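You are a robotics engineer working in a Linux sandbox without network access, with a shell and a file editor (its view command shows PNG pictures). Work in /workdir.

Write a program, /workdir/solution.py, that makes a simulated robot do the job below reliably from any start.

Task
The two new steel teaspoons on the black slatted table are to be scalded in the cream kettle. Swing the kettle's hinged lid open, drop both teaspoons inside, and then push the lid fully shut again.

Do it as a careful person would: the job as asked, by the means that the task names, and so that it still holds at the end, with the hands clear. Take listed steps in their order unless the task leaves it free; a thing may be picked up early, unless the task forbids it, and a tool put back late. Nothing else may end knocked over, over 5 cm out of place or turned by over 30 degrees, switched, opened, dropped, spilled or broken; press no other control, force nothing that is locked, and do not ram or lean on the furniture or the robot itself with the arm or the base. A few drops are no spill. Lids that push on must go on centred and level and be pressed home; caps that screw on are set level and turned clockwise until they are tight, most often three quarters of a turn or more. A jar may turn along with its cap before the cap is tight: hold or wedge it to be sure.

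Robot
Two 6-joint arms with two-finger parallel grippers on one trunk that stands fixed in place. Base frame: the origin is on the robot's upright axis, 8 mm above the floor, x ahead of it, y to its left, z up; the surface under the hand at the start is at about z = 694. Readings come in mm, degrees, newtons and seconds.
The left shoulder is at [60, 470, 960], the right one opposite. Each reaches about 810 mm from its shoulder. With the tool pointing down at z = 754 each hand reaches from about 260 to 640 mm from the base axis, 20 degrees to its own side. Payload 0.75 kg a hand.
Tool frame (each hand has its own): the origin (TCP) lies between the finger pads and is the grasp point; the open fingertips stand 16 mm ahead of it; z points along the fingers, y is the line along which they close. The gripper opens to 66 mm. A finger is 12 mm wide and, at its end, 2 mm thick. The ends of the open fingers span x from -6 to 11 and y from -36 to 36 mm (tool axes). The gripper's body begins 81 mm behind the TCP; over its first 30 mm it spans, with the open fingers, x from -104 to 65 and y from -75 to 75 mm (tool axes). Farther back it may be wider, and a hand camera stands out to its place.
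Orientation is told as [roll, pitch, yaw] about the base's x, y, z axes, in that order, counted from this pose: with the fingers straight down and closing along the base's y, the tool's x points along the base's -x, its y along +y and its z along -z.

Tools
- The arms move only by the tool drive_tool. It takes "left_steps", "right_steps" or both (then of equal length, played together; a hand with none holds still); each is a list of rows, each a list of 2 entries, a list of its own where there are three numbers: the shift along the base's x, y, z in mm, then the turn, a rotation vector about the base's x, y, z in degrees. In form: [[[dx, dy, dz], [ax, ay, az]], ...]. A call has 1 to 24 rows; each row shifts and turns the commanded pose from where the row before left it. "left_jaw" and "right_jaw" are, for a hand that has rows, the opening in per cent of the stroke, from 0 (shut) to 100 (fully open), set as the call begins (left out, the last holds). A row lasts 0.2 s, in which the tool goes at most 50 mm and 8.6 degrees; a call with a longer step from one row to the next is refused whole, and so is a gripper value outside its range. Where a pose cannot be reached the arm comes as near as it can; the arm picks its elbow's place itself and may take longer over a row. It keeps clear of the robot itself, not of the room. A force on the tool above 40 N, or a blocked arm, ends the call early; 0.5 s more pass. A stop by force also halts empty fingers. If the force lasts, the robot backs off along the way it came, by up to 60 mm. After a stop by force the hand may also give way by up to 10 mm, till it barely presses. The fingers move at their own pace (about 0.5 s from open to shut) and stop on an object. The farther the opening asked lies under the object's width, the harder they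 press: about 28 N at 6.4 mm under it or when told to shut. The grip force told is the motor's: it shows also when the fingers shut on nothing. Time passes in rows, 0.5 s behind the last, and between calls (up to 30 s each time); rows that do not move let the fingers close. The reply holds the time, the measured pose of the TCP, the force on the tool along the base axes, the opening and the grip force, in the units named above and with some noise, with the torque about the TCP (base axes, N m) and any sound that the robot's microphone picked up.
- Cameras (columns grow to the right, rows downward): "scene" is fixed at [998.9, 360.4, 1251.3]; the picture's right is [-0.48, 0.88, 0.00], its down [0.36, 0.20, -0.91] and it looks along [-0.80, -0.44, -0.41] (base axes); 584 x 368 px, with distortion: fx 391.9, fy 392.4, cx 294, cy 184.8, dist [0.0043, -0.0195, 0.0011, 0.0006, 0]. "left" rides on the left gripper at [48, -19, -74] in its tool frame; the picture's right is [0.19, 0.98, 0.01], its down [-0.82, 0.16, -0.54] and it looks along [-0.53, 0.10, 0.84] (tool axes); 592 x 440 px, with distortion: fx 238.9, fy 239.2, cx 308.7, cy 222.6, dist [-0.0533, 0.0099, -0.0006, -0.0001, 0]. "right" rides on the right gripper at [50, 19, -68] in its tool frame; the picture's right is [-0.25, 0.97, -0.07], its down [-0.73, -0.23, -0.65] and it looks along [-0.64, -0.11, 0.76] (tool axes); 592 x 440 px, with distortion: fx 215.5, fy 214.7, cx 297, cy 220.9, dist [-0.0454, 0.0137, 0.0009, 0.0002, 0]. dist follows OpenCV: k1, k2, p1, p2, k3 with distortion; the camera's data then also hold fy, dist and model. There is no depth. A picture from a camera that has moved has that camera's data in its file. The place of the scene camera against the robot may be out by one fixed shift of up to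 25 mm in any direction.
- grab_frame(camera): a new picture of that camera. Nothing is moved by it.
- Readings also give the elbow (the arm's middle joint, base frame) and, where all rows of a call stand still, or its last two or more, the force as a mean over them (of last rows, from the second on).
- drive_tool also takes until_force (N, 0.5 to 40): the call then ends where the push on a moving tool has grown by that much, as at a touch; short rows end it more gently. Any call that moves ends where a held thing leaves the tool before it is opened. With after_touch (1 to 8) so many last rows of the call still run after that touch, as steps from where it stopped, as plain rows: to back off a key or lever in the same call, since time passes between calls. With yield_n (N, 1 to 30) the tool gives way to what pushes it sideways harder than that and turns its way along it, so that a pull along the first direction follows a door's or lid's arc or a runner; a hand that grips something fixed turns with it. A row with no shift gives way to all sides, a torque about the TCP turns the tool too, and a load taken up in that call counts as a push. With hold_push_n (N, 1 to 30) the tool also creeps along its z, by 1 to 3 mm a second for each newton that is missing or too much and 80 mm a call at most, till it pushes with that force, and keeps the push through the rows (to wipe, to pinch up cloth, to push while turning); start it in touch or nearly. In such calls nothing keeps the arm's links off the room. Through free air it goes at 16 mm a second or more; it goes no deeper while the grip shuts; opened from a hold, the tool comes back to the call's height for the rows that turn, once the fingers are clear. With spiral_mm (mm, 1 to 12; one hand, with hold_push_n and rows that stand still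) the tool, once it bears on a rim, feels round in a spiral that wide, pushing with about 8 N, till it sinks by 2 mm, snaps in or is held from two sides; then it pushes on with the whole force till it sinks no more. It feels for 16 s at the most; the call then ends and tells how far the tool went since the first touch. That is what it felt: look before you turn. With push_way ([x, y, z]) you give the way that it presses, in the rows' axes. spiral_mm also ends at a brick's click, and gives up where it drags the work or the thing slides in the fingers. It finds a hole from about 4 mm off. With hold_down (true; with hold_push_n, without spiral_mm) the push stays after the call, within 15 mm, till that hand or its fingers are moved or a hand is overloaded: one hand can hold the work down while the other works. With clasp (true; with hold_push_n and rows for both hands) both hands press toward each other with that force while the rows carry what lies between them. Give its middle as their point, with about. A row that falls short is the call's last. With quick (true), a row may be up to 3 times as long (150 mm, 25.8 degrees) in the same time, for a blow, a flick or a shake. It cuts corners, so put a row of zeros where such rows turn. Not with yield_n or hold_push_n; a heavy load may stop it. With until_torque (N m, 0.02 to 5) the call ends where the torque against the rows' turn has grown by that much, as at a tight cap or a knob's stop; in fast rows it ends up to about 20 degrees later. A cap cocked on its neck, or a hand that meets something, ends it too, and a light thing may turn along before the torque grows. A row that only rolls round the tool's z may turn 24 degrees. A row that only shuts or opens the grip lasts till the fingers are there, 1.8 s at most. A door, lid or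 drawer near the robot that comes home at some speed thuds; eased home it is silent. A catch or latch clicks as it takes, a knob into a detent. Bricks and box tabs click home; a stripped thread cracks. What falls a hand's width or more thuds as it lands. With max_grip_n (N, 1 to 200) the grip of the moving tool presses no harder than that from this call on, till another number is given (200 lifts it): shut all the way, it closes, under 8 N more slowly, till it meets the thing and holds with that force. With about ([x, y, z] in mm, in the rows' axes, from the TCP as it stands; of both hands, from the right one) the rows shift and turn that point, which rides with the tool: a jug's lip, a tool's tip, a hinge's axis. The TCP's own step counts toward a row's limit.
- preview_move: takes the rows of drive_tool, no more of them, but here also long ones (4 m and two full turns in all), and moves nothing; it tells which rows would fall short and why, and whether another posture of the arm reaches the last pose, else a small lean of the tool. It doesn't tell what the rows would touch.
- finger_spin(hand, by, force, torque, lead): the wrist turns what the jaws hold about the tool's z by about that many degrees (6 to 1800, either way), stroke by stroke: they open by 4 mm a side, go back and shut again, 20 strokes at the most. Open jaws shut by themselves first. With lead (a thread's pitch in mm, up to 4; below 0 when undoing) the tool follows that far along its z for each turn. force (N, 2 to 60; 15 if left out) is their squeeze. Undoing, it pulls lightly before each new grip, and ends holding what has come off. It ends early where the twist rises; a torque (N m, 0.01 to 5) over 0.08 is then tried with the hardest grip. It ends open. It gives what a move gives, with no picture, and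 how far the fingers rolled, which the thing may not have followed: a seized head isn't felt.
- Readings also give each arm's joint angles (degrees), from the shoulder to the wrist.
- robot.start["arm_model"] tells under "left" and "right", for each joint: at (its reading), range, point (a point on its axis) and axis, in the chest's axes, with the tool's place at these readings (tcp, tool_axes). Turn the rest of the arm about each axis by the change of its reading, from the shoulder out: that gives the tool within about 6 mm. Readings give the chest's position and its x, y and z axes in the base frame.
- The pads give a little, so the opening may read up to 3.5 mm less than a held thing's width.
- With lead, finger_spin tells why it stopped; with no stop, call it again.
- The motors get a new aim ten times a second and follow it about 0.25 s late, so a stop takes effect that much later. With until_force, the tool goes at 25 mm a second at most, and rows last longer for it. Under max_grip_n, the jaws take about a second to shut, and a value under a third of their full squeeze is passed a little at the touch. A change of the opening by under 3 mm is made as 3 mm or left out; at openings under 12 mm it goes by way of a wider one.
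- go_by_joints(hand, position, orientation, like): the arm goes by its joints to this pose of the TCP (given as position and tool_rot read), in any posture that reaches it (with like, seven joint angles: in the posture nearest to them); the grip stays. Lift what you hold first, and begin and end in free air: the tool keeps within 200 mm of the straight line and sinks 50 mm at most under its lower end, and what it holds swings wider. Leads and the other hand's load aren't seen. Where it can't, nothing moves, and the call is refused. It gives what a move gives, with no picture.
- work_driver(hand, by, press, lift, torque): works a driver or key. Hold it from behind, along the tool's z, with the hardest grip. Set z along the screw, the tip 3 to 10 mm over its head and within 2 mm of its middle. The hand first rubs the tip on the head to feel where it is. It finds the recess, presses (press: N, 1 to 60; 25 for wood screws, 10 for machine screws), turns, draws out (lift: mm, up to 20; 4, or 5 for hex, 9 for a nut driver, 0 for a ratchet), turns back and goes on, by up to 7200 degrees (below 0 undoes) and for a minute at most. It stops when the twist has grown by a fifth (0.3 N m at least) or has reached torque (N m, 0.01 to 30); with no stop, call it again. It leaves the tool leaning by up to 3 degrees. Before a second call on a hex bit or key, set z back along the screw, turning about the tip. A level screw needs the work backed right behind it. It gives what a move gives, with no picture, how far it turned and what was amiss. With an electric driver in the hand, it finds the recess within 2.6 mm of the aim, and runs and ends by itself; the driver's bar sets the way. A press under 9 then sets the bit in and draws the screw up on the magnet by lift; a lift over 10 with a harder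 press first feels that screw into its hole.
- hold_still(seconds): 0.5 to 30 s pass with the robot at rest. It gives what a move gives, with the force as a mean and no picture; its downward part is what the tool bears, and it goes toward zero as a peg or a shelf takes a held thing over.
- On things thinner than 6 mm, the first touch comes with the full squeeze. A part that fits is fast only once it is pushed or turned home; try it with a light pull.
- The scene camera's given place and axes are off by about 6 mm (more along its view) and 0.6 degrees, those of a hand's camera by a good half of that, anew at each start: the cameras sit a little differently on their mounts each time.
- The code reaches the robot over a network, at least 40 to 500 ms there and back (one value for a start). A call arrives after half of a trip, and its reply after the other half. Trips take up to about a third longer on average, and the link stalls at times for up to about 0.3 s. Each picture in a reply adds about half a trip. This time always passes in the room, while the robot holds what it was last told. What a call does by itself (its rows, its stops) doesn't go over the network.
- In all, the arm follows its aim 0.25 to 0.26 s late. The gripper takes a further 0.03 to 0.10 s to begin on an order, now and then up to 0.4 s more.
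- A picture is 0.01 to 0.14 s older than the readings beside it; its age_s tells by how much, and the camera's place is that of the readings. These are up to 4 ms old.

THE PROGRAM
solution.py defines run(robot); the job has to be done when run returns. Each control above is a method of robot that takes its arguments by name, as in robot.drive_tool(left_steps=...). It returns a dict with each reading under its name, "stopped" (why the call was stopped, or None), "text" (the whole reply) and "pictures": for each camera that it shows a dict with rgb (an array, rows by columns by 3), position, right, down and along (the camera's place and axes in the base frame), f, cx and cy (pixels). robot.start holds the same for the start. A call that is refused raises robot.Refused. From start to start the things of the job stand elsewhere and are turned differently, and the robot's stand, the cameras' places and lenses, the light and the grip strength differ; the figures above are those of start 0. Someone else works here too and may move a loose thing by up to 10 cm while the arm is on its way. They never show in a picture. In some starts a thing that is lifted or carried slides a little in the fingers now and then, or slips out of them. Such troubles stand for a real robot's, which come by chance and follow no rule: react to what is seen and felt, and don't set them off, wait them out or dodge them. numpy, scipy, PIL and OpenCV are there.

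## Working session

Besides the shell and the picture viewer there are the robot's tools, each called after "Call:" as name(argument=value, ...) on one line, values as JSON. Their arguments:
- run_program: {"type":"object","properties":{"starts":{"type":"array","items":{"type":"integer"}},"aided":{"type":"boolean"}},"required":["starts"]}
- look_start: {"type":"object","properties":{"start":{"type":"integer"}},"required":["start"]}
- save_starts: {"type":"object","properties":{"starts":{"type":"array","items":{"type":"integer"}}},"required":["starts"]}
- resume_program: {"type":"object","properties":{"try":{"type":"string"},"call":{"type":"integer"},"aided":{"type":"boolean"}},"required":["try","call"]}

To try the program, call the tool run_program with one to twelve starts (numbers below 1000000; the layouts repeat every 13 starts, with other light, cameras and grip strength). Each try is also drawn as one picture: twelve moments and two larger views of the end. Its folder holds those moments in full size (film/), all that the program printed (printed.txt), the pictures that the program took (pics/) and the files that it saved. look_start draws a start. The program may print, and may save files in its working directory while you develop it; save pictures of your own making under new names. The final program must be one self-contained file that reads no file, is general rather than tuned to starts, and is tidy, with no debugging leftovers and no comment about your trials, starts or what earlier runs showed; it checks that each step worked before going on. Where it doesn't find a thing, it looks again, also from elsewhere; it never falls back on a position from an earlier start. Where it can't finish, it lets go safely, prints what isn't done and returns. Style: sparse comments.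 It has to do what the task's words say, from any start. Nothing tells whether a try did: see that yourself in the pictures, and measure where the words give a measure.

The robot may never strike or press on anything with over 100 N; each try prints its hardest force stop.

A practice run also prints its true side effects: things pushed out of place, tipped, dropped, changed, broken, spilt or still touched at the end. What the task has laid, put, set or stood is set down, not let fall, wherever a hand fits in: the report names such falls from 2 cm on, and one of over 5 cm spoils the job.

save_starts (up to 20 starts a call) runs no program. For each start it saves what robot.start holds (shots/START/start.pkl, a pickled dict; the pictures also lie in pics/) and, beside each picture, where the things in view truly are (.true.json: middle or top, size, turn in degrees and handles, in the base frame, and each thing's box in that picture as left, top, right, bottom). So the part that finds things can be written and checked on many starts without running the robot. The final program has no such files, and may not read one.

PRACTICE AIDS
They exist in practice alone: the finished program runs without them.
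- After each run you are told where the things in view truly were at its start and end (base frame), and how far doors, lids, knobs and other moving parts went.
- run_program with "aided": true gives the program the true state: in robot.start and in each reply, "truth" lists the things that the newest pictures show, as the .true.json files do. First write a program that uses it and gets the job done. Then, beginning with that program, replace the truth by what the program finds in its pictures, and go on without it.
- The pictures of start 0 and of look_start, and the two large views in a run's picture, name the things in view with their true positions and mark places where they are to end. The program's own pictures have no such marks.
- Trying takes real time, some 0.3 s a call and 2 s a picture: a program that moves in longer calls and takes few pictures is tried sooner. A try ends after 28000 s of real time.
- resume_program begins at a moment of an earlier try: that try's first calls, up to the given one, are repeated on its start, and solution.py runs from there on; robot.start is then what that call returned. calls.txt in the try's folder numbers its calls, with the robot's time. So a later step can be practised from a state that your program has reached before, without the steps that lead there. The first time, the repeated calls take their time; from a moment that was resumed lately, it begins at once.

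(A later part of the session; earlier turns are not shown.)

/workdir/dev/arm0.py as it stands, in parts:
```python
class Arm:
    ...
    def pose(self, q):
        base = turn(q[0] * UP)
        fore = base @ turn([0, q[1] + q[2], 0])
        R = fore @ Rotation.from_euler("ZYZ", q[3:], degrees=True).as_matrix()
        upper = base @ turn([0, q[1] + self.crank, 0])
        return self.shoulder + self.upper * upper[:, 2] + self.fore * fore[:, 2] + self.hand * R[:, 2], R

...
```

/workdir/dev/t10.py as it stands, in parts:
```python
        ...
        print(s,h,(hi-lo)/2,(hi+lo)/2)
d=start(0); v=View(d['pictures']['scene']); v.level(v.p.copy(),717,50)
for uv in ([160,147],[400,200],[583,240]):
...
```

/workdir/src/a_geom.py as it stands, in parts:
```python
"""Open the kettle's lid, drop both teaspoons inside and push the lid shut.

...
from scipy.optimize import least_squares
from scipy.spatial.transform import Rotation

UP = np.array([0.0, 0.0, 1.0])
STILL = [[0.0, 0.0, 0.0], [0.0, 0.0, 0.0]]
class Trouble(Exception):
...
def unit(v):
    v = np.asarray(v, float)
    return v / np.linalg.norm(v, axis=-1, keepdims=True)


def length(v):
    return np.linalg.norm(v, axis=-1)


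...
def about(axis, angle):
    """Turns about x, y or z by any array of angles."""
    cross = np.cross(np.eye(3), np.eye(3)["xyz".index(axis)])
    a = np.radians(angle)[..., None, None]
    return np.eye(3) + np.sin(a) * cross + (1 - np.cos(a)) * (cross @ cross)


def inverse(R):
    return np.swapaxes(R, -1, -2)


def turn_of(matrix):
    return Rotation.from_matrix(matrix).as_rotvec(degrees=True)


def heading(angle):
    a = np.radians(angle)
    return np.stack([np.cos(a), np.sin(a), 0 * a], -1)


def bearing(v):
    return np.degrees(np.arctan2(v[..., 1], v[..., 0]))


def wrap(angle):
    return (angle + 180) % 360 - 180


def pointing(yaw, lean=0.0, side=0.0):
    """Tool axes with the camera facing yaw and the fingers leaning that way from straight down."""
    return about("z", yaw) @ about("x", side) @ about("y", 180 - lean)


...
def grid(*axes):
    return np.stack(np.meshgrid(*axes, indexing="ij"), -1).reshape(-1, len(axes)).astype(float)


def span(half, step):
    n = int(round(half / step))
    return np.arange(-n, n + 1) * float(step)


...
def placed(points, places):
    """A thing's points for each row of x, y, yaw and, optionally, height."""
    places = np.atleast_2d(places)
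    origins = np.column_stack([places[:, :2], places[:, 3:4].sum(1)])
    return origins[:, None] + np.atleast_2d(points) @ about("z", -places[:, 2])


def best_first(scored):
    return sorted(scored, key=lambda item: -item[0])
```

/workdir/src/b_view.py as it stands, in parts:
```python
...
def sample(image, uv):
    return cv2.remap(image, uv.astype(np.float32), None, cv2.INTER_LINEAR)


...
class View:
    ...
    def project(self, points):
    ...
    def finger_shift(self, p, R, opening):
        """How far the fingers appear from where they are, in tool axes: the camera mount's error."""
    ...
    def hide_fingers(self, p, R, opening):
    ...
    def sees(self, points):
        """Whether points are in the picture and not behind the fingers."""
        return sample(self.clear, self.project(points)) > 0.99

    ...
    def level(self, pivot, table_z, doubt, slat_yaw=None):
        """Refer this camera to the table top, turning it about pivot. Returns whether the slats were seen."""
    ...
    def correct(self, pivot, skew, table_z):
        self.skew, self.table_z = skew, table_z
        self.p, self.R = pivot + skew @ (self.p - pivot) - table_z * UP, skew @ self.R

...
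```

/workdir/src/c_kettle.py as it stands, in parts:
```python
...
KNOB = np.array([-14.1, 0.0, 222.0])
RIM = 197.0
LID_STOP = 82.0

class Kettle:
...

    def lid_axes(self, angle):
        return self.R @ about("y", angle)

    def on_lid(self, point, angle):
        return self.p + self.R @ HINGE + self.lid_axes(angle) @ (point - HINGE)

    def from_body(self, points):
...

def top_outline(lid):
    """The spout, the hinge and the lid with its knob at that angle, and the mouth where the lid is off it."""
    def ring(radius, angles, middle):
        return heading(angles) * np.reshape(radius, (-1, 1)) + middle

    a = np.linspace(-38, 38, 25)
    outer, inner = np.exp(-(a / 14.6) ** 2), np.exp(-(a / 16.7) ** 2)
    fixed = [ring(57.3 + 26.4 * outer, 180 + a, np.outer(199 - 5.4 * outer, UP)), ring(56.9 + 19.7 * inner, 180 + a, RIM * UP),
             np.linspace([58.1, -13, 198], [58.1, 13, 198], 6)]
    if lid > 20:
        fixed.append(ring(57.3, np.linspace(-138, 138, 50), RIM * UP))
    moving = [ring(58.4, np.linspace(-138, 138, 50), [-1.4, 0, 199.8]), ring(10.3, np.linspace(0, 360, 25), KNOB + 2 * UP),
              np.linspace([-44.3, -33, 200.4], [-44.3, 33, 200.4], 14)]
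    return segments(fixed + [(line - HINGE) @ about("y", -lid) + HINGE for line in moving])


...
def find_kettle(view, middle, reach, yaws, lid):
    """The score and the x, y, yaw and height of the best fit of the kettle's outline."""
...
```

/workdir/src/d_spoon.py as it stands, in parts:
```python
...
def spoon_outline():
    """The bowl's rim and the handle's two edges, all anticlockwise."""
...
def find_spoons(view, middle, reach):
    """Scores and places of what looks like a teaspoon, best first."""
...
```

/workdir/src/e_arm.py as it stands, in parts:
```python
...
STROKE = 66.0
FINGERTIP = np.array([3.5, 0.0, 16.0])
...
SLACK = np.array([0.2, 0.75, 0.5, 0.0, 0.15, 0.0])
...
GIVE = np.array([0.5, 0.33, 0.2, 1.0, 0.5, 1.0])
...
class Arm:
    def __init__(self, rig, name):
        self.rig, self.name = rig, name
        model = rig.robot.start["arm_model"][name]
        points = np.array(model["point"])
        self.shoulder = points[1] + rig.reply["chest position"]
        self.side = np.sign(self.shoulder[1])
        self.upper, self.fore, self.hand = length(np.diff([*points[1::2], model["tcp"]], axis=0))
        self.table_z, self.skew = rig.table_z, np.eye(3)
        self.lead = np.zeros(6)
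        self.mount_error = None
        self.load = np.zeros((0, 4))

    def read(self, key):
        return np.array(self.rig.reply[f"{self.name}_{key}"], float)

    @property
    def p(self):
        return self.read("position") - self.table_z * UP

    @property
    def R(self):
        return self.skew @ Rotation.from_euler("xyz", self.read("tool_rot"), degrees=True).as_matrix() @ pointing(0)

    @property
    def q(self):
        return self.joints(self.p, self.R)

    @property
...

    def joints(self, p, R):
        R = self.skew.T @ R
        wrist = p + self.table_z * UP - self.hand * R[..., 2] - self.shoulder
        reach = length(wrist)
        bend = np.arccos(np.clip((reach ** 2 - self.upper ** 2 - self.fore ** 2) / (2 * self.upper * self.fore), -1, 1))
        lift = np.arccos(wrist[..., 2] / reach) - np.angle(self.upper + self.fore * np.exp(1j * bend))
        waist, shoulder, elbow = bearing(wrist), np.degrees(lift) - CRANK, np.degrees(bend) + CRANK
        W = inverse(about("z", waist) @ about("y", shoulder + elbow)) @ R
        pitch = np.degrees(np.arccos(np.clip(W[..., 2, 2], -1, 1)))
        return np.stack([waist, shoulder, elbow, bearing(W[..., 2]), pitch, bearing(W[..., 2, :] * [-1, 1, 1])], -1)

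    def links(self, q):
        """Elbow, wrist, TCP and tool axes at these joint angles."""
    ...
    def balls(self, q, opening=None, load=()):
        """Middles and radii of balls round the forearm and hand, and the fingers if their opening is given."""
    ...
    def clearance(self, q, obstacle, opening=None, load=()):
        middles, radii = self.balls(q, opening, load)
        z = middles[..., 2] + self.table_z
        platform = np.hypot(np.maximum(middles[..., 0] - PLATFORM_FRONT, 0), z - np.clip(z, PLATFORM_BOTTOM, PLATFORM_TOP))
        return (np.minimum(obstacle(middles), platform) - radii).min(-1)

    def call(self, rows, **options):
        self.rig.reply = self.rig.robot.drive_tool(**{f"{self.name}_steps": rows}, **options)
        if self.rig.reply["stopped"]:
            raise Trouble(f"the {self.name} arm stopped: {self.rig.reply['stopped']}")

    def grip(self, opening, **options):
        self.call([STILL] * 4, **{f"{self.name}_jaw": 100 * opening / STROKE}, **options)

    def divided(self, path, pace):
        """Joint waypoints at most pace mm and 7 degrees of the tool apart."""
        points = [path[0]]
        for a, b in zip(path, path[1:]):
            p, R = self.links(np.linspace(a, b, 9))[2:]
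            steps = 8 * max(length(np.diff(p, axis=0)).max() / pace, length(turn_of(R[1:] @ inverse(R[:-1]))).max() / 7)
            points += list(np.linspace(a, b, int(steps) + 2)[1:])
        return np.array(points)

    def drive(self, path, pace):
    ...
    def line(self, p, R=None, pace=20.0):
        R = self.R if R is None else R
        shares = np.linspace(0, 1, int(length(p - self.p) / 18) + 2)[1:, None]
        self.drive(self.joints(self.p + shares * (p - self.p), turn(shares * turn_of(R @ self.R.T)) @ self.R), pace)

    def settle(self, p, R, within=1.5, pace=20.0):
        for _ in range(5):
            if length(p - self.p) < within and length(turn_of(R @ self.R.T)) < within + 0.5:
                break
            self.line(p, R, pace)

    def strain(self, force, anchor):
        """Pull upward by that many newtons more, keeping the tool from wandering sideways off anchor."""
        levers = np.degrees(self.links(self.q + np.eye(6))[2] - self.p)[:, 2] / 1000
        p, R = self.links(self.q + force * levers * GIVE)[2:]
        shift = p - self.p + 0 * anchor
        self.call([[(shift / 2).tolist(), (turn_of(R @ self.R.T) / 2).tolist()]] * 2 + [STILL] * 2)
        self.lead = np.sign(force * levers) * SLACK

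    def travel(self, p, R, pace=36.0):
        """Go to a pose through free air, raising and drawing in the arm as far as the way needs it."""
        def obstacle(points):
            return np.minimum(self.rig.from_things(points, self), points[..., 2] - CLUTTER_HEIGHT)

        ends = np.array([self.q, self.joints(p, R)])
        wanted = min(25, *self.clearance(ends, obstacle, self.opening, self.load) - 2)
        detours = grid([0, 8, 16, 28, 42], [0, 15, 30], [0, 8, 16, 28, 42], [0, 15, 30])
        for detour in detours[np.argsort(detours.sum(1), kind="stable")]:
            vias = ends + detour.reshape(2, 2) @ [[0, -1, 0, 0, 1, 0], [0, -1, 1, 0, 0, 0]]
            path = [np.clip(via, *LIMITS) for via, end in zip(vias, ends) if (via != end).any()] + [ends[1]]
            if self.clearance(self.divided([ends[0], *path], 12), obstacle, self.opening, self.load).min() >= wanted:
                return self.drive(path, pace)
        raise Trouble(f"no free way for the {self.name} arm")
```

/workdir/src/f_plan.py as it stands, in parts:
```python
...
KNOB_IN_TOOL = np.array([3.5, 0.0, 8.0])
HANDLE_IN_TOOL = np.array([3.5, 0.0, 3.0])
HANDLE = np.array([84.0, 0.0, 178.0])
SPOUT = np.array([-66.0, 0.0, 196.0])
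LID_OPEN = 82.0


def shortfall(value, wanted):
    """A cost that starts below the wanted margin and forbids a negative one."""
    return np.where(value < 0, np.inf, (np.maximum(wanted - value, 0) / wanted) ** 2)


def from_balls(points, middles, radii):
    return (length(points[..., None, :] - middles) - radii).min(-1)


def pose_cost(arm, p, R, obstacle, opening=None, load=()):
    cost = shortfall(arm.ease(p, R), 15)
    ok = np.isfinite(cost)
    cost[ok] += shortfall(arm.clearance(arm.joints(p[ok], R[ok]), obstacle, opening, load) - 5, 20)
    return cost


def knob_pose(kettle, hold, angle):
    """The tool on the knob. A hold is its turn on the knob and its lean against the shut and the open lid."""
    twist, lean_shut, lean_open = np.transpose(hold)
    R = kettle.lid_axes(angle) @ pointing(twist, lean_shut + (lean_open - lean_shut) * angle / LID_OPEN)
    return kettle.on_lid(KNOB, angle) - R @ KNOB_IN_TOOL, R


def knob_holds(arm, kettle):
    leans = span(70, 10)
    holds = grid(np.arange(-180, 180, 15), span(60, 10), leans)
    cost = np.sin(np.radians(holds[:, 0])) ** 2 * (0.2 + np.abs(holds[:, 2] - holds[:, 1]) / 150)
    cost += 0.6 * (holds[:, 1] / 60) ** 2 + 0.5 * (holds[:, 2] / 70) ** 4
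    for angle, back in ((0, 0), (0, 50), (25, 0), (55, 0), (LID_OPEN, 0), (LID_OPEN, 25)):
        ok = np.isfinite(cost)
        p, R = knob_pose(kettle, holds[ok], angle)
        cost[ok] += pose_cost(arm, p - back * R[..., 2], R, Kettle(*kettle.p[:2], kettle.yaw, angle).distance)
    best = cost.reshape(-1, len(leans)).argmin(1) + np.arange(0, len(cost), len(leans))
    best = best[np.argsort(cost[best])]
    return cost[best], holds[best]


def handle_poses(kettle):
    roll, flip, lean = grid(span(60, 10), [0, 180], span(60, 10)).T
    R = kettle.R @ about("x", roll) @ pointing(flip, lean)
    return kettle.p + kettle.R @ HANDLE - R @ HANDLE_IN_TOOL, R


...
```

```bash
cd /workdir && python - <<'E'
s=open('src/e_arm.py').read()
old=s[s.index('    def strain('):s.index('    def travel(')]
s=s.replace(old,'''    def strain(self, force):
        """Pull upward by about that many newtons more, or press down if negative."""
        levers = np.degrees(self.links(self.q + np.eye(6))[2] - self.p)[:, 2] / 1000
        p, R = self.links(self.q + force * levers * GIVE)[2:]
        self.call([[((p - self.p) / 2).tolist(), (turn_of(R @ self.R.T) / 2).tolist()]] * 2 + [STILL] * 2)
        self.lead = np.sign(force * levers) * SLACK

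    def press(self, force):
        """Bear down till the force reads that much. Returns whether something took the push."""
        lowest = self.p[2] - 16
        for _ in range(14):
            self.strain(-3.5)
            if self.push > force or self.p[2] < lowest:
                break
        return self.push > force

''')
s=s.replace('''    def joints(self, p, R):''','''    @property
    def push(self):
        return float(self.read("wrist_force")[2])

    def joints(self, p, R):''')
open('src/e_arm.py','w').write(s)

s=open('src/f_plan.py').read()
s=s[:s.index('def handle_poses')]+'''def holding_pose(kettle, by_handle, R, back=0.0):
    """The tool pinching the handle's top or with its tips on the spout, R being in the kettle's axes."""
    R = kettle.R @ R
    if by_handle:
        return kettle.p + kettle.R @ HANDLE - R @ (HANDLE_IN_TOOL + back * UP), R
    return kettle.p + kettle.R @ SPOUT - R @ FINGERTIP + back * UP, R


def holding_ways(arm, kettle, by_handle):
    if by_handle:
        roll, flip, lean = grid(span(60, 10), [0, 180], span(60, 10)).T
        ways = about("x", roll) @ pointing(flip, lean)
    else:
        yaw, lean, spin = grid(np.arange(-180, 180, 15), np.arange(10, 61, 10), [0, 90, 180, 270]).T
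        ways = pointing(yaw, lean) @ about("z", spin)
    cost = sum(pose_cost(arm, *holding_pose(kettle, by_handle, ways, back), kettle.distance) for back in (0, 45 if by_handle else 30))
    return cost + 0.3 * (1 + ways[:, 2, 2]), ways


def plan_opening(arms, kettle, limit=np.inf):
    """Which arm swings the lid and how, and how the other one holds the kettle down; None if that costs over limit."""
    plan = None
    for holder, puller in (arms, arms[::-1]):
        holds = None
        for by_handle in (False, True):
            cost, ways = holding_ways(holder, kettle, by_handle)
            if cost.min() >= limit or length((kettle.p - puller.shoulder)[:2]) > REACH:
                continue
            holds = holds or knob_holds(puller, kettle)
            q = np.stack([holder.joints(*holding_pose(kettle, by_handle, ways, back)) for back in (0, 40)], 1)
            for hold_cost, hold in zip(*holds):
                ok = np.flatnonzero(hold_cost + cost < limit)
                if not len(ok):
                    break
                sweep = [puller.joints(*knob_pose(kettle, hold, angle, back)) for angle, back in ((0, 0), (20, 0), (0, 50))]
                middles, radii = puller.balls(np.array(sweep), KNOB_OPENING)
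                room = holder.clearance(q[ok], lambda points: from_balls(points, np.vstack(middles), np.tile(radii, 3)), 50 * by_handle)
                total = hold_cost + cost[ok] + shortfall(room.min(1) - 5, 30)
                if total.min() < limit:
                    limit, plan = total.min(), (puller, hold, holder, by_handle, ways[ok[total.argmin()]])
    return plan


def plan_slide(arms, kettle, goal):
    """The arm and its way of pinching the handle to slide the kettle to goal, or None."""
    options = []
    for arm in arms:
        cost, ways = holding_ways(arm, kettle, True)
        cost = cost + holding_ways(arm, goal, True)[0]
        options.append((-cost.min(), arm, ways[cost.argmin()]))
    merit, arm, way = best_first(options)[0]
    return (arm, way) if np.isfinite(merit) else None


def handier_place(arms, kettle, obstacles):
    """The nearest free place for the kettle at which both arms can work on it, or None."""
    far = max(arms, key=lambda arm: length(arm.shoulder - kettle.p))
    moves = grid(np.arange(20, 221, 20), span(40, 20), span(75, 25))
    for distance, veer, spin in moves[np.argsort(length(moves / [50, 70, 35]))]:
        shift = distance * heading(bearing(far.shoulder - kettle.p) + veer)
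        way = [Kettle(*(kettle.p + share * shift)[:2], kettle.yaw + share * spin) for share in np.linspace(0, 1, 6)]
        room = [passing.from_body(obstacles).min(initial=15) for passing in way]
        if way[-1].p[0] >= min(kettle.p[0], TABLE_FRONT + 80) and min(room) >= room[0] - 1:
            if plan_opening(arms, way[-1], 0.9) and plan_slide(arms, kettle, way[-1]):
                return way[-1]
    return None


def plan_look(arm, target, distance, obstacle, sight=-UP):
    """A pose from which the hand's camera sees target, as nearly along sight as can be."""
    R = pointing(*grid(np.arange(-180, 180, 10), np.arange(-30, 61, 10), span(20, 10)).T)
    p = target - R @ (CAMERA_IN_TOOL + distance * SIGHT_IN_TOOL)
    cost = pose_cost(arm, p, R, obstacle, STROKE) + 1 - R @ SIGHT_IN_TOOL @ unit(sight) + (arm.joints(p, R)[:, 5] / 400) ** 2
    if not np.isfinite(cost.min()):
        raise Trouble(f"the {arm.name} arm has no place to look from")
    return p[cost.argmin()], R[cost.argmin()]


def spoon_pose(place, hold):
    """The tool on a spoon's handle. A hold is its flip and twist against the spoon, its lean and its sideways tilt."""
    (x, y, yaw), (flip, twist, lean, side) = np.transpose(place), np.transpose(hold)
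    R = pointing(yaw + flip + twist, lean, side)
    lift = 2.0 + np.abs(R[..., 2, :2]) @ [5, SPOON_OPENING / 2 - 4]
    return np.stack(np.broadcast_arrays(x, y, lift), -1) + SPOON_GRIP * heading(yaw) - R @ FINGERTIP, R


def spoon_look_pose(place, hold):
    R = spoon_pose(place, hold)[1]
    return place * [1, 1, 0] - R @ SPOON_IN_SIGHT, R


def spoon_balls(hold):
    """Balls round a held spoon from its handle's end to its bowl, in tool axes."""
    p, R = spoon_pose(np.zeros(3), hold * [1, 0, 1, 1])
    return np.column_stack([(SPOON_BALLS[:, :3] - p) @ R, SPOON_BALLS[:, 3]])


def spoon_cost(arm, place, hold, obstacle):
    p, R = spoon_pose(place, hold)
    cost = pose_cost(arm, p, R, obstacle, SPOON_OPENING) + pose_cost(arm, p, R, lambda points: points[..., 2] - 25)
    return cost + pose_cost(arm, p + 40 * UP, R, obstacle, SPOON_OPENING) + ((hold[..., 1:] / [40, 40, 18]) ** 2).sum(-1)


def spoon_holds(arm, place, obstacle):
    """The cost and the best hold for each way round."""
    best = []
    for flip in (0, 180):
        holds = grid([flip], span(40, 10), span(50, 5), span(20, 5))
        cost = spoon_cost(arm, place, holds, obstacle) + np.minimum(pose_cost(arm, *spoon_look_pose(place, holds), obstacle, STROKE), 3)
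        best += [(cost.min(), holds[cost.argmin()])] if np.isfinite(cost.min()) else []
    return best


def plan_drop(arm, kettle, load):
    """The cost, the tool's places above and in the mouth, and its axes, with the spoon hanging steeply."""
    yaw, lean, spin = grid(bearing(kettle.p - arm.shoulder) + span(90, 15), np.arange(20, 91, 10), np.arange(-180, 180, 15)).T
    R = pointing(yaw, lean) @ about("z", spin)
    slope = np.degrees(np.arcsin(np.abs(R[:, 2] @ unit(load[-1, :3] - load[0, :3]))))
    i, dx, dy, depth = grid(np.flatnonzero(slope > 52), [-24, -12, 0, 12], span(24, 12), [8, 20, 35]).T
    R, slope = R[i.astype(int)], slope[i.astype(int)]
    ends = load[[0, -1], :3] @ inverse(R)
    p = kettle.p + np.stack([dx, dy, RIM + 8 - depth - ends[..., 2].min(1)], 1) @ kettle.R.T - ends.mean(1) * [1, 1, 0]
    above = p + (depth + 25)[:, None] * UP
    spread = length((p[:, None] + ends - kettle.p)[..., :2]).max(1)
    cost = shortfall(50 - spread, 35) + ((90 - slope) / 60) ** 2 + ((35 - depth) / 50) ** 2
    for place in (p, above):
        ok = np.isfinite(cost)
        cost[ok] += pose_cost(arm, place[ok], R[ok], kettle.distance, SPOON_OPENING, load)
    best = cost.argmin()
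    return cost[best], above[best], p[best], R[best]


def plan_relay(giver, taker, hold, kettle, obstacles):
    """A free place on the table where one arm can lay its spoon for the other."""
    places = grid(np.arange(TABLE_FRONT + 30, 500, 20), span(200, 20), np.arange(-180, 180, 15))
    spoon = placed(SPOON_BALLS[:, :3], places)
    room = np.minimum(kettle.distance(spoon) - 20, spoon[..., 0] - TABLE_FRONT + 10)
    if len(obstacles):
        room = np.minimum(room, cKDTree(obstacles).query(spoon)[0])
    cost = shortfall(room.min(1) - 25, 40) + 0.4 * np.cos(np.radians(places[:, 2])) ** 8
    places, cost = places[np.isfinite(cost)], cost[np.isfinite(cost)]
    cost += spoon_cost(giver, places, hold, kettle.distance)
    cost += np.min([spoon_cost(taker, places, other, kettle.distance) for other in grid([0, 180], [0], span(15, 15), [0])], 0)
    if not np.isfinite(cost).any():
        raise Trouble("no free place to pass the teaspoon to the other arm")
    return places[cost.argmin()]
'''
s=s.replace('''def knob_pose(kettle, hold, angle):''','def knob_pose(kettle, hold, angle, back=0.0):').replace('- R @ KNOB_IN_TOOL, R','- R @ (KNOB_IN_TOOL + back * UP), R')
s=s.replace('''        p, R = knob_pose(kettle, holds[ok], angle)
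        cost[ok] += pose_cost(arm, p - back * R[..., 2], R, Kettle''','''        cost[ok] += pose_cost(arm, *knob_pose(kettle, holds[ok], angle, back), Kettle''')
s=s.replace('''LID_OPEN = 82.0
''','''LID_OPEN = 82.0
KNOB_OPENING, HANDLE_OPENING, SPOON_OPENING = 45.0, 52.0, 28.0
CAMERA_IN_TOOL, SIGHT_IN_TOOL = np.array([49.0, 0.0, -71.0]), unit([-0.4, 0.0, 0.92])
SPOON_IN_SIGHT = np.array([-30.0, 0.0, 95.0])
SPOON_GRIP = -15.0
SPOON_BALLS = np.array([[-63, 0, 3, 7], [-40, 0, 7, 6], [-15, 0, 11, 6], [10, 0, 12, 6], [38, 0, 6, 14], [58, 0, 6, 13]])
REACH = 790.0
TABLE_FRONT = 280.0
''')
open('src/f_plan.py','w').write(s)
s=open('src/a_geom.py').read()
s=s.replace('from scipy.spatial.transform','from scipy.spatial import cKDTree\nfrom scipy.spatial.transform')
open('src/a_geom.py','w').write(s)
s=open('src/d_spoon.py').read()
s+='''

def pale_things(view, middle, reach):
    """Points of the table that something broad and pale covers."""
    xs, ys = middle[0] + span(reach[0], 3), middle[1] + span(reach[1], 3)
    table = grid(xs, ys, [15]).reshape(len(xs), len(ys), 3)
    flat, seen = sample(view.log, view.project(table)), view.sees(table)
    pale = seen & (flat > np.median(flat[seen]) + 0.8)
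    return table[::3, ::3][cv2.morphologyEx(pale.astype(np.uint8), cv2.MORPH_OPEN, np.ones((5, 5)))[::3, ::3] > 0]
'''
open('src/d_spoon.py','w').write(s)
s=open('src/c_kettle.py').read()
s=s.replace('''

def top_outline''','''
    def hide_in(self, view):
        circle = heading(np.arange(0, 360, 15))
        parts = [np.vstack([84 * circle, 64 * circle + 203 * UP, [-88, 0, RIM]]) @ self.R.T + self.p,
                 np.array([self.on_lid(point, self.lid) for point in [*(62 * circle + 200 * UP), KNOB]])]
        for part in parts:
            uv = view.project(part[(part - view.p) @ view.R[:, 2] > 20])
            if len(uv) > 2:
                cv2.fillConvexPoly(view.clear, cv2.convexHull(uv.astype(np.int32)), 0)
        view.fields.clear()


def top_outline''',1).replace('\n\n\n    def hide_in','\n\n    def hide_in')
open('src/c_kettle.py','w').write(s)
E
cat > src/g_rig.py <<'E'


# Looking

TABLE_GUESS = 700.0
KETTLE_AREA = [470, -60], [200, 360]
SPOON_AREA = [430, 20], [230, 460]
KETTLE_SEEN, KETTLE_GLIMPSED = 0.19, 0.13
SPOON_SEEN, SPOON_GLIMPSED = 0.42, 0.3
# Which hand looks at which point of the table along which way, when spoons are sought.
SURVEYS = [(0, [410, 170, 0], [0.1, -0.6, -0.8]), (0, [430, 200, 0], [0.4, 0.3, -0.9]), (1, [420, -40, 0], [0.4, 0.3, -0.9]),
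           (0, [520, 0, 0], [0.0, -0.6, -0.8]), (1, [480, -280, 0], [0.1, 0.5, -0.85]), (1, [380, -220, 0], [0.4, 0.0, -0.9])]


class Rig:
    """The arms, the cameras and what they have shown."""

    def __init__(self, robot):
        self.robot, self.reply = robot, robot.start
        self.table_z = TABLE_GUESS
        self.arms = [Arm(self, "left"), Arm(self, "right")]
        self.scene = self.kettle = self.home = None
        self.touched = False
        self.spoons, self.clutter = [], np.zeros((0, 3))

    def other(self, arm):
        return self.arms[arm is self.arms[0]]

    def from_things(self, points, arm):
        other = self.other(arm)
        room = from_balls(points, *other.balls(other.q, other.opening))
        return room if self.kettle is None else np.minimum(room, self.kettle.distance(points))

    def obstacles(self):
        return np.vstack([self.clutter, *(placed(np.vstack(spoon_outline()), place)[0] for place in self.spoons[:2])])

    def grab(self, camera):
        return View(self.robot.grab_frame(camera=camera)["pictures"][camera])

    def park(self, arm):
        p = np.array([330, 540 * arm.side, 420])
        if length(arm.p - p) > 40:
            arm.travel(p, pointing(75 * arm.side, 20))

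    def calibrate(self):
        for arm in self.arms:
            self.park(arm)
            fits = []
            for lean in (20, 40, 0):
                if fits:
                    arm.line(arm.p, pointing(75 * arm.side, lean))
                fits.append(self.grab(arm.name).finger_shift(arm.read("position"), arm.R, arm.opening)[::-1])
                if fits[-1][0] > 0.45:
                    break
            arm.mount_error = best_first(fits)[0][1]
        for _ in range(3):
            self.scene = self.grab("scene")
            if self.scene.level(self.scene.p.copy(), TABLE_GUESS + 15, 50):
                return
        raise Trouble("the slatted table is not seen")

    def scene_view(self):
        view = self.grab("scene")
        view.p, view.R = self.scene.p, self.scene.R
        return view

    def hand_view(self, arm):
        """A picture referred to the table, which also tells how the hand truly stands."""
        view, p, R = self.grab(arm.name), arm.read("position"), arm.skew.T @ arm.R
        view.p = view.p - R @ arm.mount_error
        view.hide_fingers(p, R, arm.opening)
        levelled = copy(view)
        if levelled.level(p, arm.table_z, arm.doubt, self.scene.slat_yaw):
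            if length(turn_of(levelled.skew)) < 9 and abs(levelled.table_z - arm.table_z) < arm.doubt:
                arm.skew, arm.table_z, arm.doubt = levelled.skew, levelled.table_z, 14.0
                return levelled
        view.correct(p, arm.skew, arm.table_z)
        return view

    def look_from(self, arm, target, distance, sight=-UP):
        self.park(self.other(arm))
        arm.travel(*plan_look(arm, np.array(target), distance, lambda points: self.from_things(points, arm) - 30, sight))
        arm.open_to(STROKE)
        return self.hand_view(arm)

    def note_kettle(self, place, lid):
        """Returns how far it stands from where it was. Where someone else has put it is its new home."""
        before, self.kettle = self.kettle, Kettle(*place[:3], lid)
        moved = self.kettle.apart(before) if before else np.inf
        if self.home is None or (moved > 20 and not self.touched):
            self.home = self.kettle
        self.touched = False
        return moved

    def locate_kettle(self):
        """Find the kettle in the scene, then from above, and bring the scene camera in line with the hand's."""
        every_way = np.arange(-180, 180, 6)
        score, rough, lid = best_first([(*find_kettle(self.scene, *KETTLE_AREA, every_way, lid), lid) for lid in (0, LID_OPEN)])[0]
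        guesses = [rough[:2]] * (score > KETTLE_GLIMPSED) + [np.array([450, y]) for y in (-200, -20, 160)]
        self.kettle = Kettle(*rough[:3], lid) if score > KETTLE_GLIMPSED else None
        for guess in guesses:
            view = self.look_from(self.arms[int(guess[1] < 0)], [*guess, RIM], 270)
            sure, place = find_kettle(view, guess, [130, 130], every_way, lid)
            if sure > KETTLE_SEEN:
                self.note_kettle(place, lid)
                score, rough = find_kettle(self.scene_view(), place, [44, 44], place[2] + span(6, 6), lid)
                if score > KETTLE_GLIMPSED:
                    self.scene.p = self.scene.p + self.kettle.p - rough[[0, 1, 3]]
                return
        raise Trouble("the kettle is not found")

    def check_kettle(self, arm=None, lids=None):
        """Look at the kettle again, also with that hand from where it is. Returns how far it has moved."""
        kettle, lids = self.kettle, lids or [self.kettle.lid]

        def best_fit(view, middle, reach, yaws):
            return best_first([(*find_kettle(view, middle, [reach, reach], yaws, lid), lid) for lid in lids])[0]

        score, place, lid = best_fit(self.scene_view(), kettle.p, 120, kettle.yaw + span(48, 6))
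        seen = score > KETTLE_SEEN
        if arm:
            near = (place, 16, place[2] + span(12, 4)) if seen else (kettle.p, 120, kettle.yaw + span(48, 6))
            fit = best_fit(self.hand_view(arm), *near)
            if fit[0] > KETTLE_GLIMPSED:
                (_, place, lid), seen = fit, True
                arm.table_z += place[3]
        if not seen and score < KETTLE_GLIMPSED:
            raise Trouble("the kettle is lost from sight")
        return self.note_kettle(place, lid)

    def survey(self, wanted):
        """Look over the table till that many teaspoons have shown twice, and list the likely ones."""
        def sightings(view):
            self.kettle.hide_in(view)
            return [(score, place) for score, place in find_spoons(view, *SPOON_AREA)
                    if score > SPOON_GLIMPSED and min(length(place[:2] - arm.shoulder[:2]) for arm in self.arms) < REACH - 40
                    and place[0] < 630]

        seen, self.clutter = [sightings(self.scene_view())], np.zeros((0, 3))
        for hand, target, sight in SURVEYS:
            view = self.look_from(self.arms[hand], target, 400, sight)
            seen.append(sightings(view))
            self.clutter = np.vstack([self.clutter, pale_things(view, *SPOON_AREA)])
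            ranked = agreed(seen[::-1])
            if sum(weight > 0.3 for weight, _ in ranked) >= wanted:
                break
        self.spoons = [place for weight, place in ranked if weight > (0.1 if wanted else 0.25)]
E
cat >> src/d_spoon.py <<'E'


def same_spoon(a, b):
    return length(a[:2] - b[:2]) < 30 and abs(wrap(a[2] - b[2])) < 15


def agreed(sightings):
    """Places from several views, weighted by how clearly and how often they showed."""
    ranked = []
    for place in (place for found in sightings for _, place in found):
        if not any(same_spoon(place, other) for _, other in ranked):
            weight = sum(max([score - 0.27 for score, other in found if same_spoon(place, other)], default=0) for found in sightings)
            ranked.append((weight, place))
    return best_first(ranked)
E
cat > src/h_job.py <<'E'


# The job

class Job(Rig):
    def __init__(self, robot):
        super().__init__(robot)
        self.inside = 0

    def attempt(self, step, tries):
        for left in reversed(range(tries)):
            try:
                return step()
            except (Trouble, self.robot.Refused) as trouble:
                if not left:
                    raise
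                print(f"Trying again: {trouble}")
                self.stand_back()

    def let_go(self, arm):
        """Ease off, open the fingers and leave by the way they came."""
        if arm.way_out is not None:
            (way, opening), arm.way_out = arm.way_out, None
            arm.relax()
            arm.open_to(opening)
            arm.line(arm.p + arm.R @ way)

    def stand_back(self):
        for move in (self.let_go, self.park, self.park):
            for arm in sorted(self.arms, key=lambda arm: -arm.p[2]):
                try:
                    move(arm)
                except (Trouble, self.robot.Refused) as trouble:
                    print(f"While standing back: {trouble}")

    def reach_for(self, arm, pose, opening, back):
        """Bring the fingers to pose(0) on the kettle by way of pose(back), looking as they near it."""
        p, R = pose(back)
        arm.travel(p, R)
        arm.open_to(opening)
        arm.way_out = (p - pose(0)[0]) @ R, opening
        for distance, within in ((back / 2, 3.0), (0, 1.5)):
            if self.check_kettle(arm) > 20:
                raise Trouble("the kettle has been moved")
            arm.settle(*pose(distance), within)
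        self.touched = True

    def pinch(self, arm, what):
        arm.grip(0)
        if not 17 < arm.opening < 30:
            raise Trouble(f"the fingers missed the {what}")

    def slide_kettle(self, goal):
        plan = plan_slide(self.arms, self.kettle, goal)
        if plan is None:
            raise Trouble("the kettle's handle is out of reach")
        arm, way = plan
        self.park(self.other(arm))
        self.reach_for(arm, lambda back: holding_pose(self.kettle, True, way, back), HANDLE_OPENING, 70)
        self.pinch(arm, "handle")
        p, R = holding_pose(goal, True, way)
        arm.line(p + 3 * UP, R, 4)
        self.kettle = Kettle(*goal.p[:2], goal.yaw, self.kettle.lid)
        self.let_go(arm)
        self.check_kettle(arm)

    def unlatch(self, arm):
        height = arm.p[2]
        for _ in range(18):
            arm.strain(2)
            if arm.p[2] > height + 3:
                return
            if arm.push < -28:
                break
        raise Trouble("the lid's catch did not give")

    def swing(self, arm, hold, start, end):
        angles = np.linspace(start, end, int(abs(end - start) / 6) + 2)[1:]
        arm.drive([arm.joints(*knob_pose(self.kettle, hold, angle)) for angle in angles], 5)
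        self.kettle = Kettle(*self.kettle.p[:2], self.kettle.yaw, min(end, LID_OPEN))
        if arm.opening < 8:
            raise Trouble("the knob slipped out of the fingers")

    def open_lid(self):
        self.check_kettle(lids=[0, LID_OPEN])
        if self.kettle.lid == LID_OPEN:
            return
        for _ in range(3):
            plan = plan_opening(self.arms, self.kettle, 1.3)
            goal = None if plan else handier_place(self.arms, self.kettle, self.obstacles())
            if goal is None:
                break
            self.slide_kettle(goal)
        plan = plan or plan_opening(self.arms, self.kettle)
        if plan is None:
            raise Trouble("the two arms cannot both reach the kettle")
        puller, hold, holder, by_handle, way = plan
        self.park(puller)
        self.reach_for(holder, lambda back: holding_pose(self.kettle, by_handle, way, back), HANDLE_OPENING * by_handle, 70 if by_handle else 50)
        if by_handle:
            self.pinch(holder, "handle")
        if not holder.press(16):
            raise Trouble("the kettle is not held down")
        self.reach_for(puller, lambda back: knob_pose(self.kettle, hold, 0, back), KNOB_OPENING, 50)
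        self.pinch(puller, "knob")
        self.unlatch(puller)
        self.swing(puller, hold, 4, 18)
        self.let_go(holder)
        self.park(holder)
        self.swing(puller, hold, 18, LID_OPEN + 3)
        puller.way_out = -30 * UP, KNOB_OPENING
        self.let_go(puller)
        self.park(puller)
        self.check_kettle(lids=[0, LID_OPEN])
        if self.kettle.lid != LID_OPEN:
            raise Trouble("the lid did not stay open")

    def choose_hold(self, place):
        options = []
        for arm in self.arms:
            for cost, hold in spoon_holds(arm, place, self.kettle.distance):
                options.append((-cost - min(plan_drop(arm, self.kettle, spoon_balls(hold))[0], RELAY_COST), arm, hold))
        if not options:
            raise Trouble("a teaspoon lies out of reach")
        return best_first(options)[0][1:]

    def eye_spoon(self, place):
        """Look closely till the spoon is where the hand expects it. Returns the arm, its hold and the place."""
        for _ in range(4):
            arm, hold = self.choose_hold(place)
            p, R = spoon_look_pose(place, hold)
            if np.isfinite(pose_cost(arm, p[None], R[None], self.kettle.distance, STROKE)[0]):
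                self.park(self.other(arm))
                arm.open_to(STROKE)
                arm.travel(p, R)
                view = self.hand_view(arm)
            else:
                view = self.look_from(arm, place * [1, 1, 0], 240)
            self.kettle.hide_in(view)
            found = [(score - length(seen[:2] - place[:2]) / 500, seen) for score, seen in find_spoons(view, place, [170, 170])
                     if score > SPOON_SEEN]
            if not found:
                return None
            expected, place = place, best_first(found)[0][1]
            if same_spoon(place, expected) and np.isfinite(spoon_cost(arm, place, hold[None], self.kettle.distance)[0]):
                return arm, hold, place
        return None

    def pick(self, arm, hold, place):
        p, R = spoon_pose(place, hold)
        arm.open_to(SPOON_OPENING)
        arm.travel(p + 40 * UP, R)
        arm.way_out = 70 * R[2], SPOON_OPENING
        arm.settle(p + 18 * UP, R, 2.5)
        arm.settle(p, R, 2.0, 8)
        arm.grip(0)
        if not 1.2 < arm.opening < 12:
            raise Trouble("the fingers missed the teaspoon")
        arm.way_out, arm.hold, arm.load = None, hold, spoon_balls(hold)
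        arm.line(p + 70 * UP, R, 12)

    def release(self, arm, way_out):
        if arm.opening < 1.2:
            raise Trouble("the teaspoon slipped out of the fingers")
        arm.grip(SPOON_OPENING)
        arm.hold, arm.load, arm.way_out = None, (), (way_out @ arm.R, SPOON_OPENING)

    def lay_down(self, arm, taker):
        place = plan_relay(arm, taker, arm.hold, self.kettle, self.obstacles())
        p, R = spoon_pose(place, arm.hold * [1, 0, 1, 1])
        arm.travel(p + 70 * UP, R)
        arm.settle(p + 15 * UP, R, 3)
        arm.settle(p, R, 2, 6)
        self.release(arm, 70 * UP)
        self.spoons.insert(0, place)
        self.let_go(arm)

    def deliver(self, arm):
        self.check_kettle(lids=[0, LID_OPEN])
        cost, above, p, R = plan_drop(arm, self.kettle, arm.load)
        if self.kettle.lid != LID_OPEN:
            return self.lay_down(arm, arm)
        if cost > RELAY_COST and cost > plan_drop(self.other(arm), self.kettle, arm.load)[0]:
            return self.lay_down(arm, self.other(arm))
        if not np.isfinite(cost):
            raise Trouble("the kettle's mouth is out of reach")
        arm.travel(above, R, 28)
        if self.check_kettle() > 12:
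            return None
        arm.settle(above, R, 3)
        arm.settle(p, R, 3, 10)
        self.release(arm, above - p)
        self.inside += 1
        return self.let_go(arm)

    def load_spoons(self):
        for _ in range(20):
            carrier = next((arm for arm in self.arms if arm.hold is not None), None)
            if carrier and carrier.opening < 1.2:
                carrier.hold, carrier.load, self.spoons = None, (), []
            elif carrier:
                self.deliver(carrier)
            elif self.kettle.lid != LID_OPEN:
                self.open_lid()
            else:
                if not self.spoons or self.inside >= 2:
                    self.survey(max(2 - self.inside, 0))
                    fresh = True
                else:
                    self.spoons, fresh = self.spoons[:2 - self.inside], False
                target = None
                while self.spoons and not target:
                    target = self.eye_spoon(self.spoons.pop(0))
                if target:
                    self.pick(*target)
                elif fresh and self.inside >= 2:
                    return
                elif fresh:
                    raise Trouble("a teaspoon is not found")
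        raise Trouble("the teaspoons do not get into the kettle")

    def shut_lid(self):
        self.check_kettle(lids=[0, LID_OPEN])
        merit, arm, hold = best_first([(-costs[0], arm, holds[0]) for arm in self.arms for costs, holds in [knob_holds(arm, self.kettle)]])[0]
        if not np.isfinite(merit):
            raise Trouble("the lid is out of reach")
        self.park(self.other(arm))
        if self.kettle.lid == LID_OPEN:
            self.reach_for(arm, lambda back: knob_pose(self.kettle, hold, LID_OPEN, back), KNOB_OPENING, 40)
            self.pinch(arm, "knob")
            self.swing(arm, hold, LID_OPEN, 4)
            arm.grip(KNOB_OPENING)
        else:
            self.reach_for(arm, lambda back: knob_pose(self.kettle, hold, LID_AJAR, back), KNOB_OPENING, 50)
        p, R = knob_pose(self.kettle, hold, 0)
        arm.line(p - 3 * UP, R, 6)
        arm.press(22)
        self.let_go(arm)
        self.check_kettle(arm, [0, LID_AJAR, LID_OPEN])
        if self.kettle.lid:
            raise Trouble("the lid is not home")

    def put_kettle_back(self):
        for _ in range(3):
            if self.kettle.apart(self.home) < 25:
                return
            self.slide_kettle(self.home)
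        raise Trouble("the kettle is not back in its place")


def run(robot):
    job = Job(robot)
    steps = [("check the cameras", job.calibrate, 2), ("find the kettle", job.locate_kettle, 2),
             ("find the teaspoons", lambda: job.survey(2), 2), ("open the lid", job.open_lid, 6),
             ("drop both teaspoons in", job.load_spoons, 7), ("push the lid shut", job.shut_lid, 5),
             ("leave the kettle in its place", job.put_kettle_back, 3)]
    try:
        while steps:
            job.attempt(*steps[0][1:])
            steps.pop(0)
        print("Both teaspoons are in the kettle and its lid is shut.")
    except (Trouble, robot.Refused) as trouble:
        print(f"Giving up: {trouble}. Not done: {', '.join(step[0] for step in steps)}.")
    job.stand_back()
E
python - <<'E'
s=open('/workdir/src/e_arm.py').read()
s=s.replace('''        self.table_z, self.skew = rig.table_z, np.eye(3)
        self.lead = np.zeros(6)
        self.mount_error = None
        self.load = np.zeros((0, 4))
''','''        self.table_z, self.doubt, self.skew = rig.table_z, 35.0, np.eye(3)
        self.lead, self.strained = np.zeros(6), 0.0
        self.mount_error = self.way_out = self.hold = None
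        self.load = ()
''')
s=s.replace('''    def divided(''','''    def open_to(self, opening):
        if abs(self.opening - opening) > 4:
            self.grip(opening)

    def divided(''')
s=s.replace('''        self.lead = np.sign(force * levers) * SLACK
''','''        self.lead = np.sign(force * levers) * SLACK
        self.strained += force

    def relax(self):
        while abs(self.strained) > 1:
            self.strain(-np.clip(self.strained, -12, 12))
''')
open('/workdir/src/e_arm.py','w').write(s)
s=open('/workdir/src/c_kettle.py').read()
s=s.replace('LID_STOP = 82.0','LID_AJAR, LID_OPEN = 3.0, 82.0').replace('''    def lid_axes(''','''    def apart(self, other):
        """How far it stands from another place, a turn counting as at its wall."""
        return max(length(self.p - other.p), 1.4 * abs(wrap(self.yaw - other.yaw)))

    def lid_axes(''')
open('/workdir/src/c_kettle.py','w').write(s)
s=open('/workdir/src/f_plan.py').read()
s=s.replace('LID_OPEN = 82.0\n','').replace('REACH = 790.0\n','REACH = 790.0\nRELAY_COST = 2.5\n')
open('/workdir/src/f_plan.py','w').write(s)
E
cat dev/t13.py; cat dev/x3.py
```

```text
from lib import *
np.set_printoptions(precision=1)
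class O: pass
for run in sys.argv[1:]:
    log=pickle.load(open(f'/workdir/runs/{run}/log.pkl','rb')); print(run); h='right'
    d=log[0][2]; rig=O(); rig.robot=O(); rig.robot.start=d; rig.reply=d; rig.table_z=0; a=Arm(rig,h); p,R=a.p,a.R; z0=None; out=[]
    for i,(n,kw,o) in enumerate(log):
        if h+'_steps' not in kw: continue
        if o['stopped']: break
        for d,w in kw[h+'_steps']: p=p+d; R=turn(w)@R
        rig.reply=o; q=a.q; e=a.joints(p,R)-q; B=about('z',q[0])
        s='%d e %s rot %s ej %s F %s T %s'%(i,(p-a.p)@B,turn_of(R@a.R.T)@B,e[[1,2,4]],(a.read('wrist_force')@B).round(),a.read('wrist_torque'))
        if kw.get('right_jaw')==0 and a.opening>15: z0=a.p[2]; print(' grip',s); out=[]
        elif z0:
            if kw[h+'_steps'][0][0][2]<0: print('   NO',out[-1]); z0=None
            elif a.p[2]-z0>2.4: print('   before',out[-1] if out else ''); z0=None
            else: out.append(s)
    if z0: print('   NO',out[-5],'\n   NO',out[-1])
def run(robot):
    try: go(robot)
    except Trouble as e: print('TROUBLE',e)
def go(robot):
    Rig.quiet=True; rig=Rig(robot)
    def park(b): b.travel(np.array([330,540*b.side,420.]),pointing(75*b.side,20))
    for b in rig.arms: park(b)
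    rig.see(); k=rig.kettle; c,a,h,L,handle,RL=plan_opening(rig.arms,k); print(round(c,2),a.name,h,handle)
    def hp(): k=rig.kettle; return k.p+k.R@(HANDLE if handle else SPOUT)-RL@(HANDLE_IN_TOOL if handle else FINGERTIP)
    off=-45*RL[:,2] if handle else 30*UP
    L.grip(56 if handle else 0); L.travel(hp()+off,RL); rig.see()
    if length(rig.kettle.p-k.p)>10: return print('moved')
    pL=hp(); L.settle(pL+off*.6,RL,3); L.settle(pL+(0 if handle else 2)*UP,RL)
    if handle: L.grip(0)
    p,R=knob_pose(k,h,0); a.travel(p-50*R[:,2],R); a.grip(45)
    def kk(): rig.see(); return '%s %.1f lid %.1f'%(rig.kettle.p-k.p,rig.kettle.yaw-k.yaw,rig.kettle.lid)
    print('held',kk()); p,R=knob_pose(rig.kettle,h,0)
    a.settle(p-25*R[:,2],R,3); a.settle(p,R); a.grip(0)
    p0,l0=a.p,L.p
    def rep(tag): print(tag,'R',a.p-p0,a.read('wrist_force').round(),a.opening,'L',L.p-l0,L.read('wrist_force').round())
    for i in range(8):
        L.strain(-4,l0)
        if L.read('wrist_force')[2]>16: break
    rep('press %d grip %.0f'%(i,a.read('finger_force')))
    for i in range(16):
        a.strain(3,p0)
        if i>2: rep('pull')
        if a.p[2]-p0[2]>9: break
        if L.read('wrist_force')[2]<max(15,-a.read('wrist_force')[2]-2): L.strain(-3,l0)
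    print(kk())
    if rig.kettle.lid>2:
        a.line(*knob_pose(rig.kettle,h,15))
        if handle: L.grip(56)
        L.line(pL+off,RL); print('let go',kk()); park(L); k2=rig.kettle
    a.grip(45); a.line(a.p-25*a.R[:,2])
```

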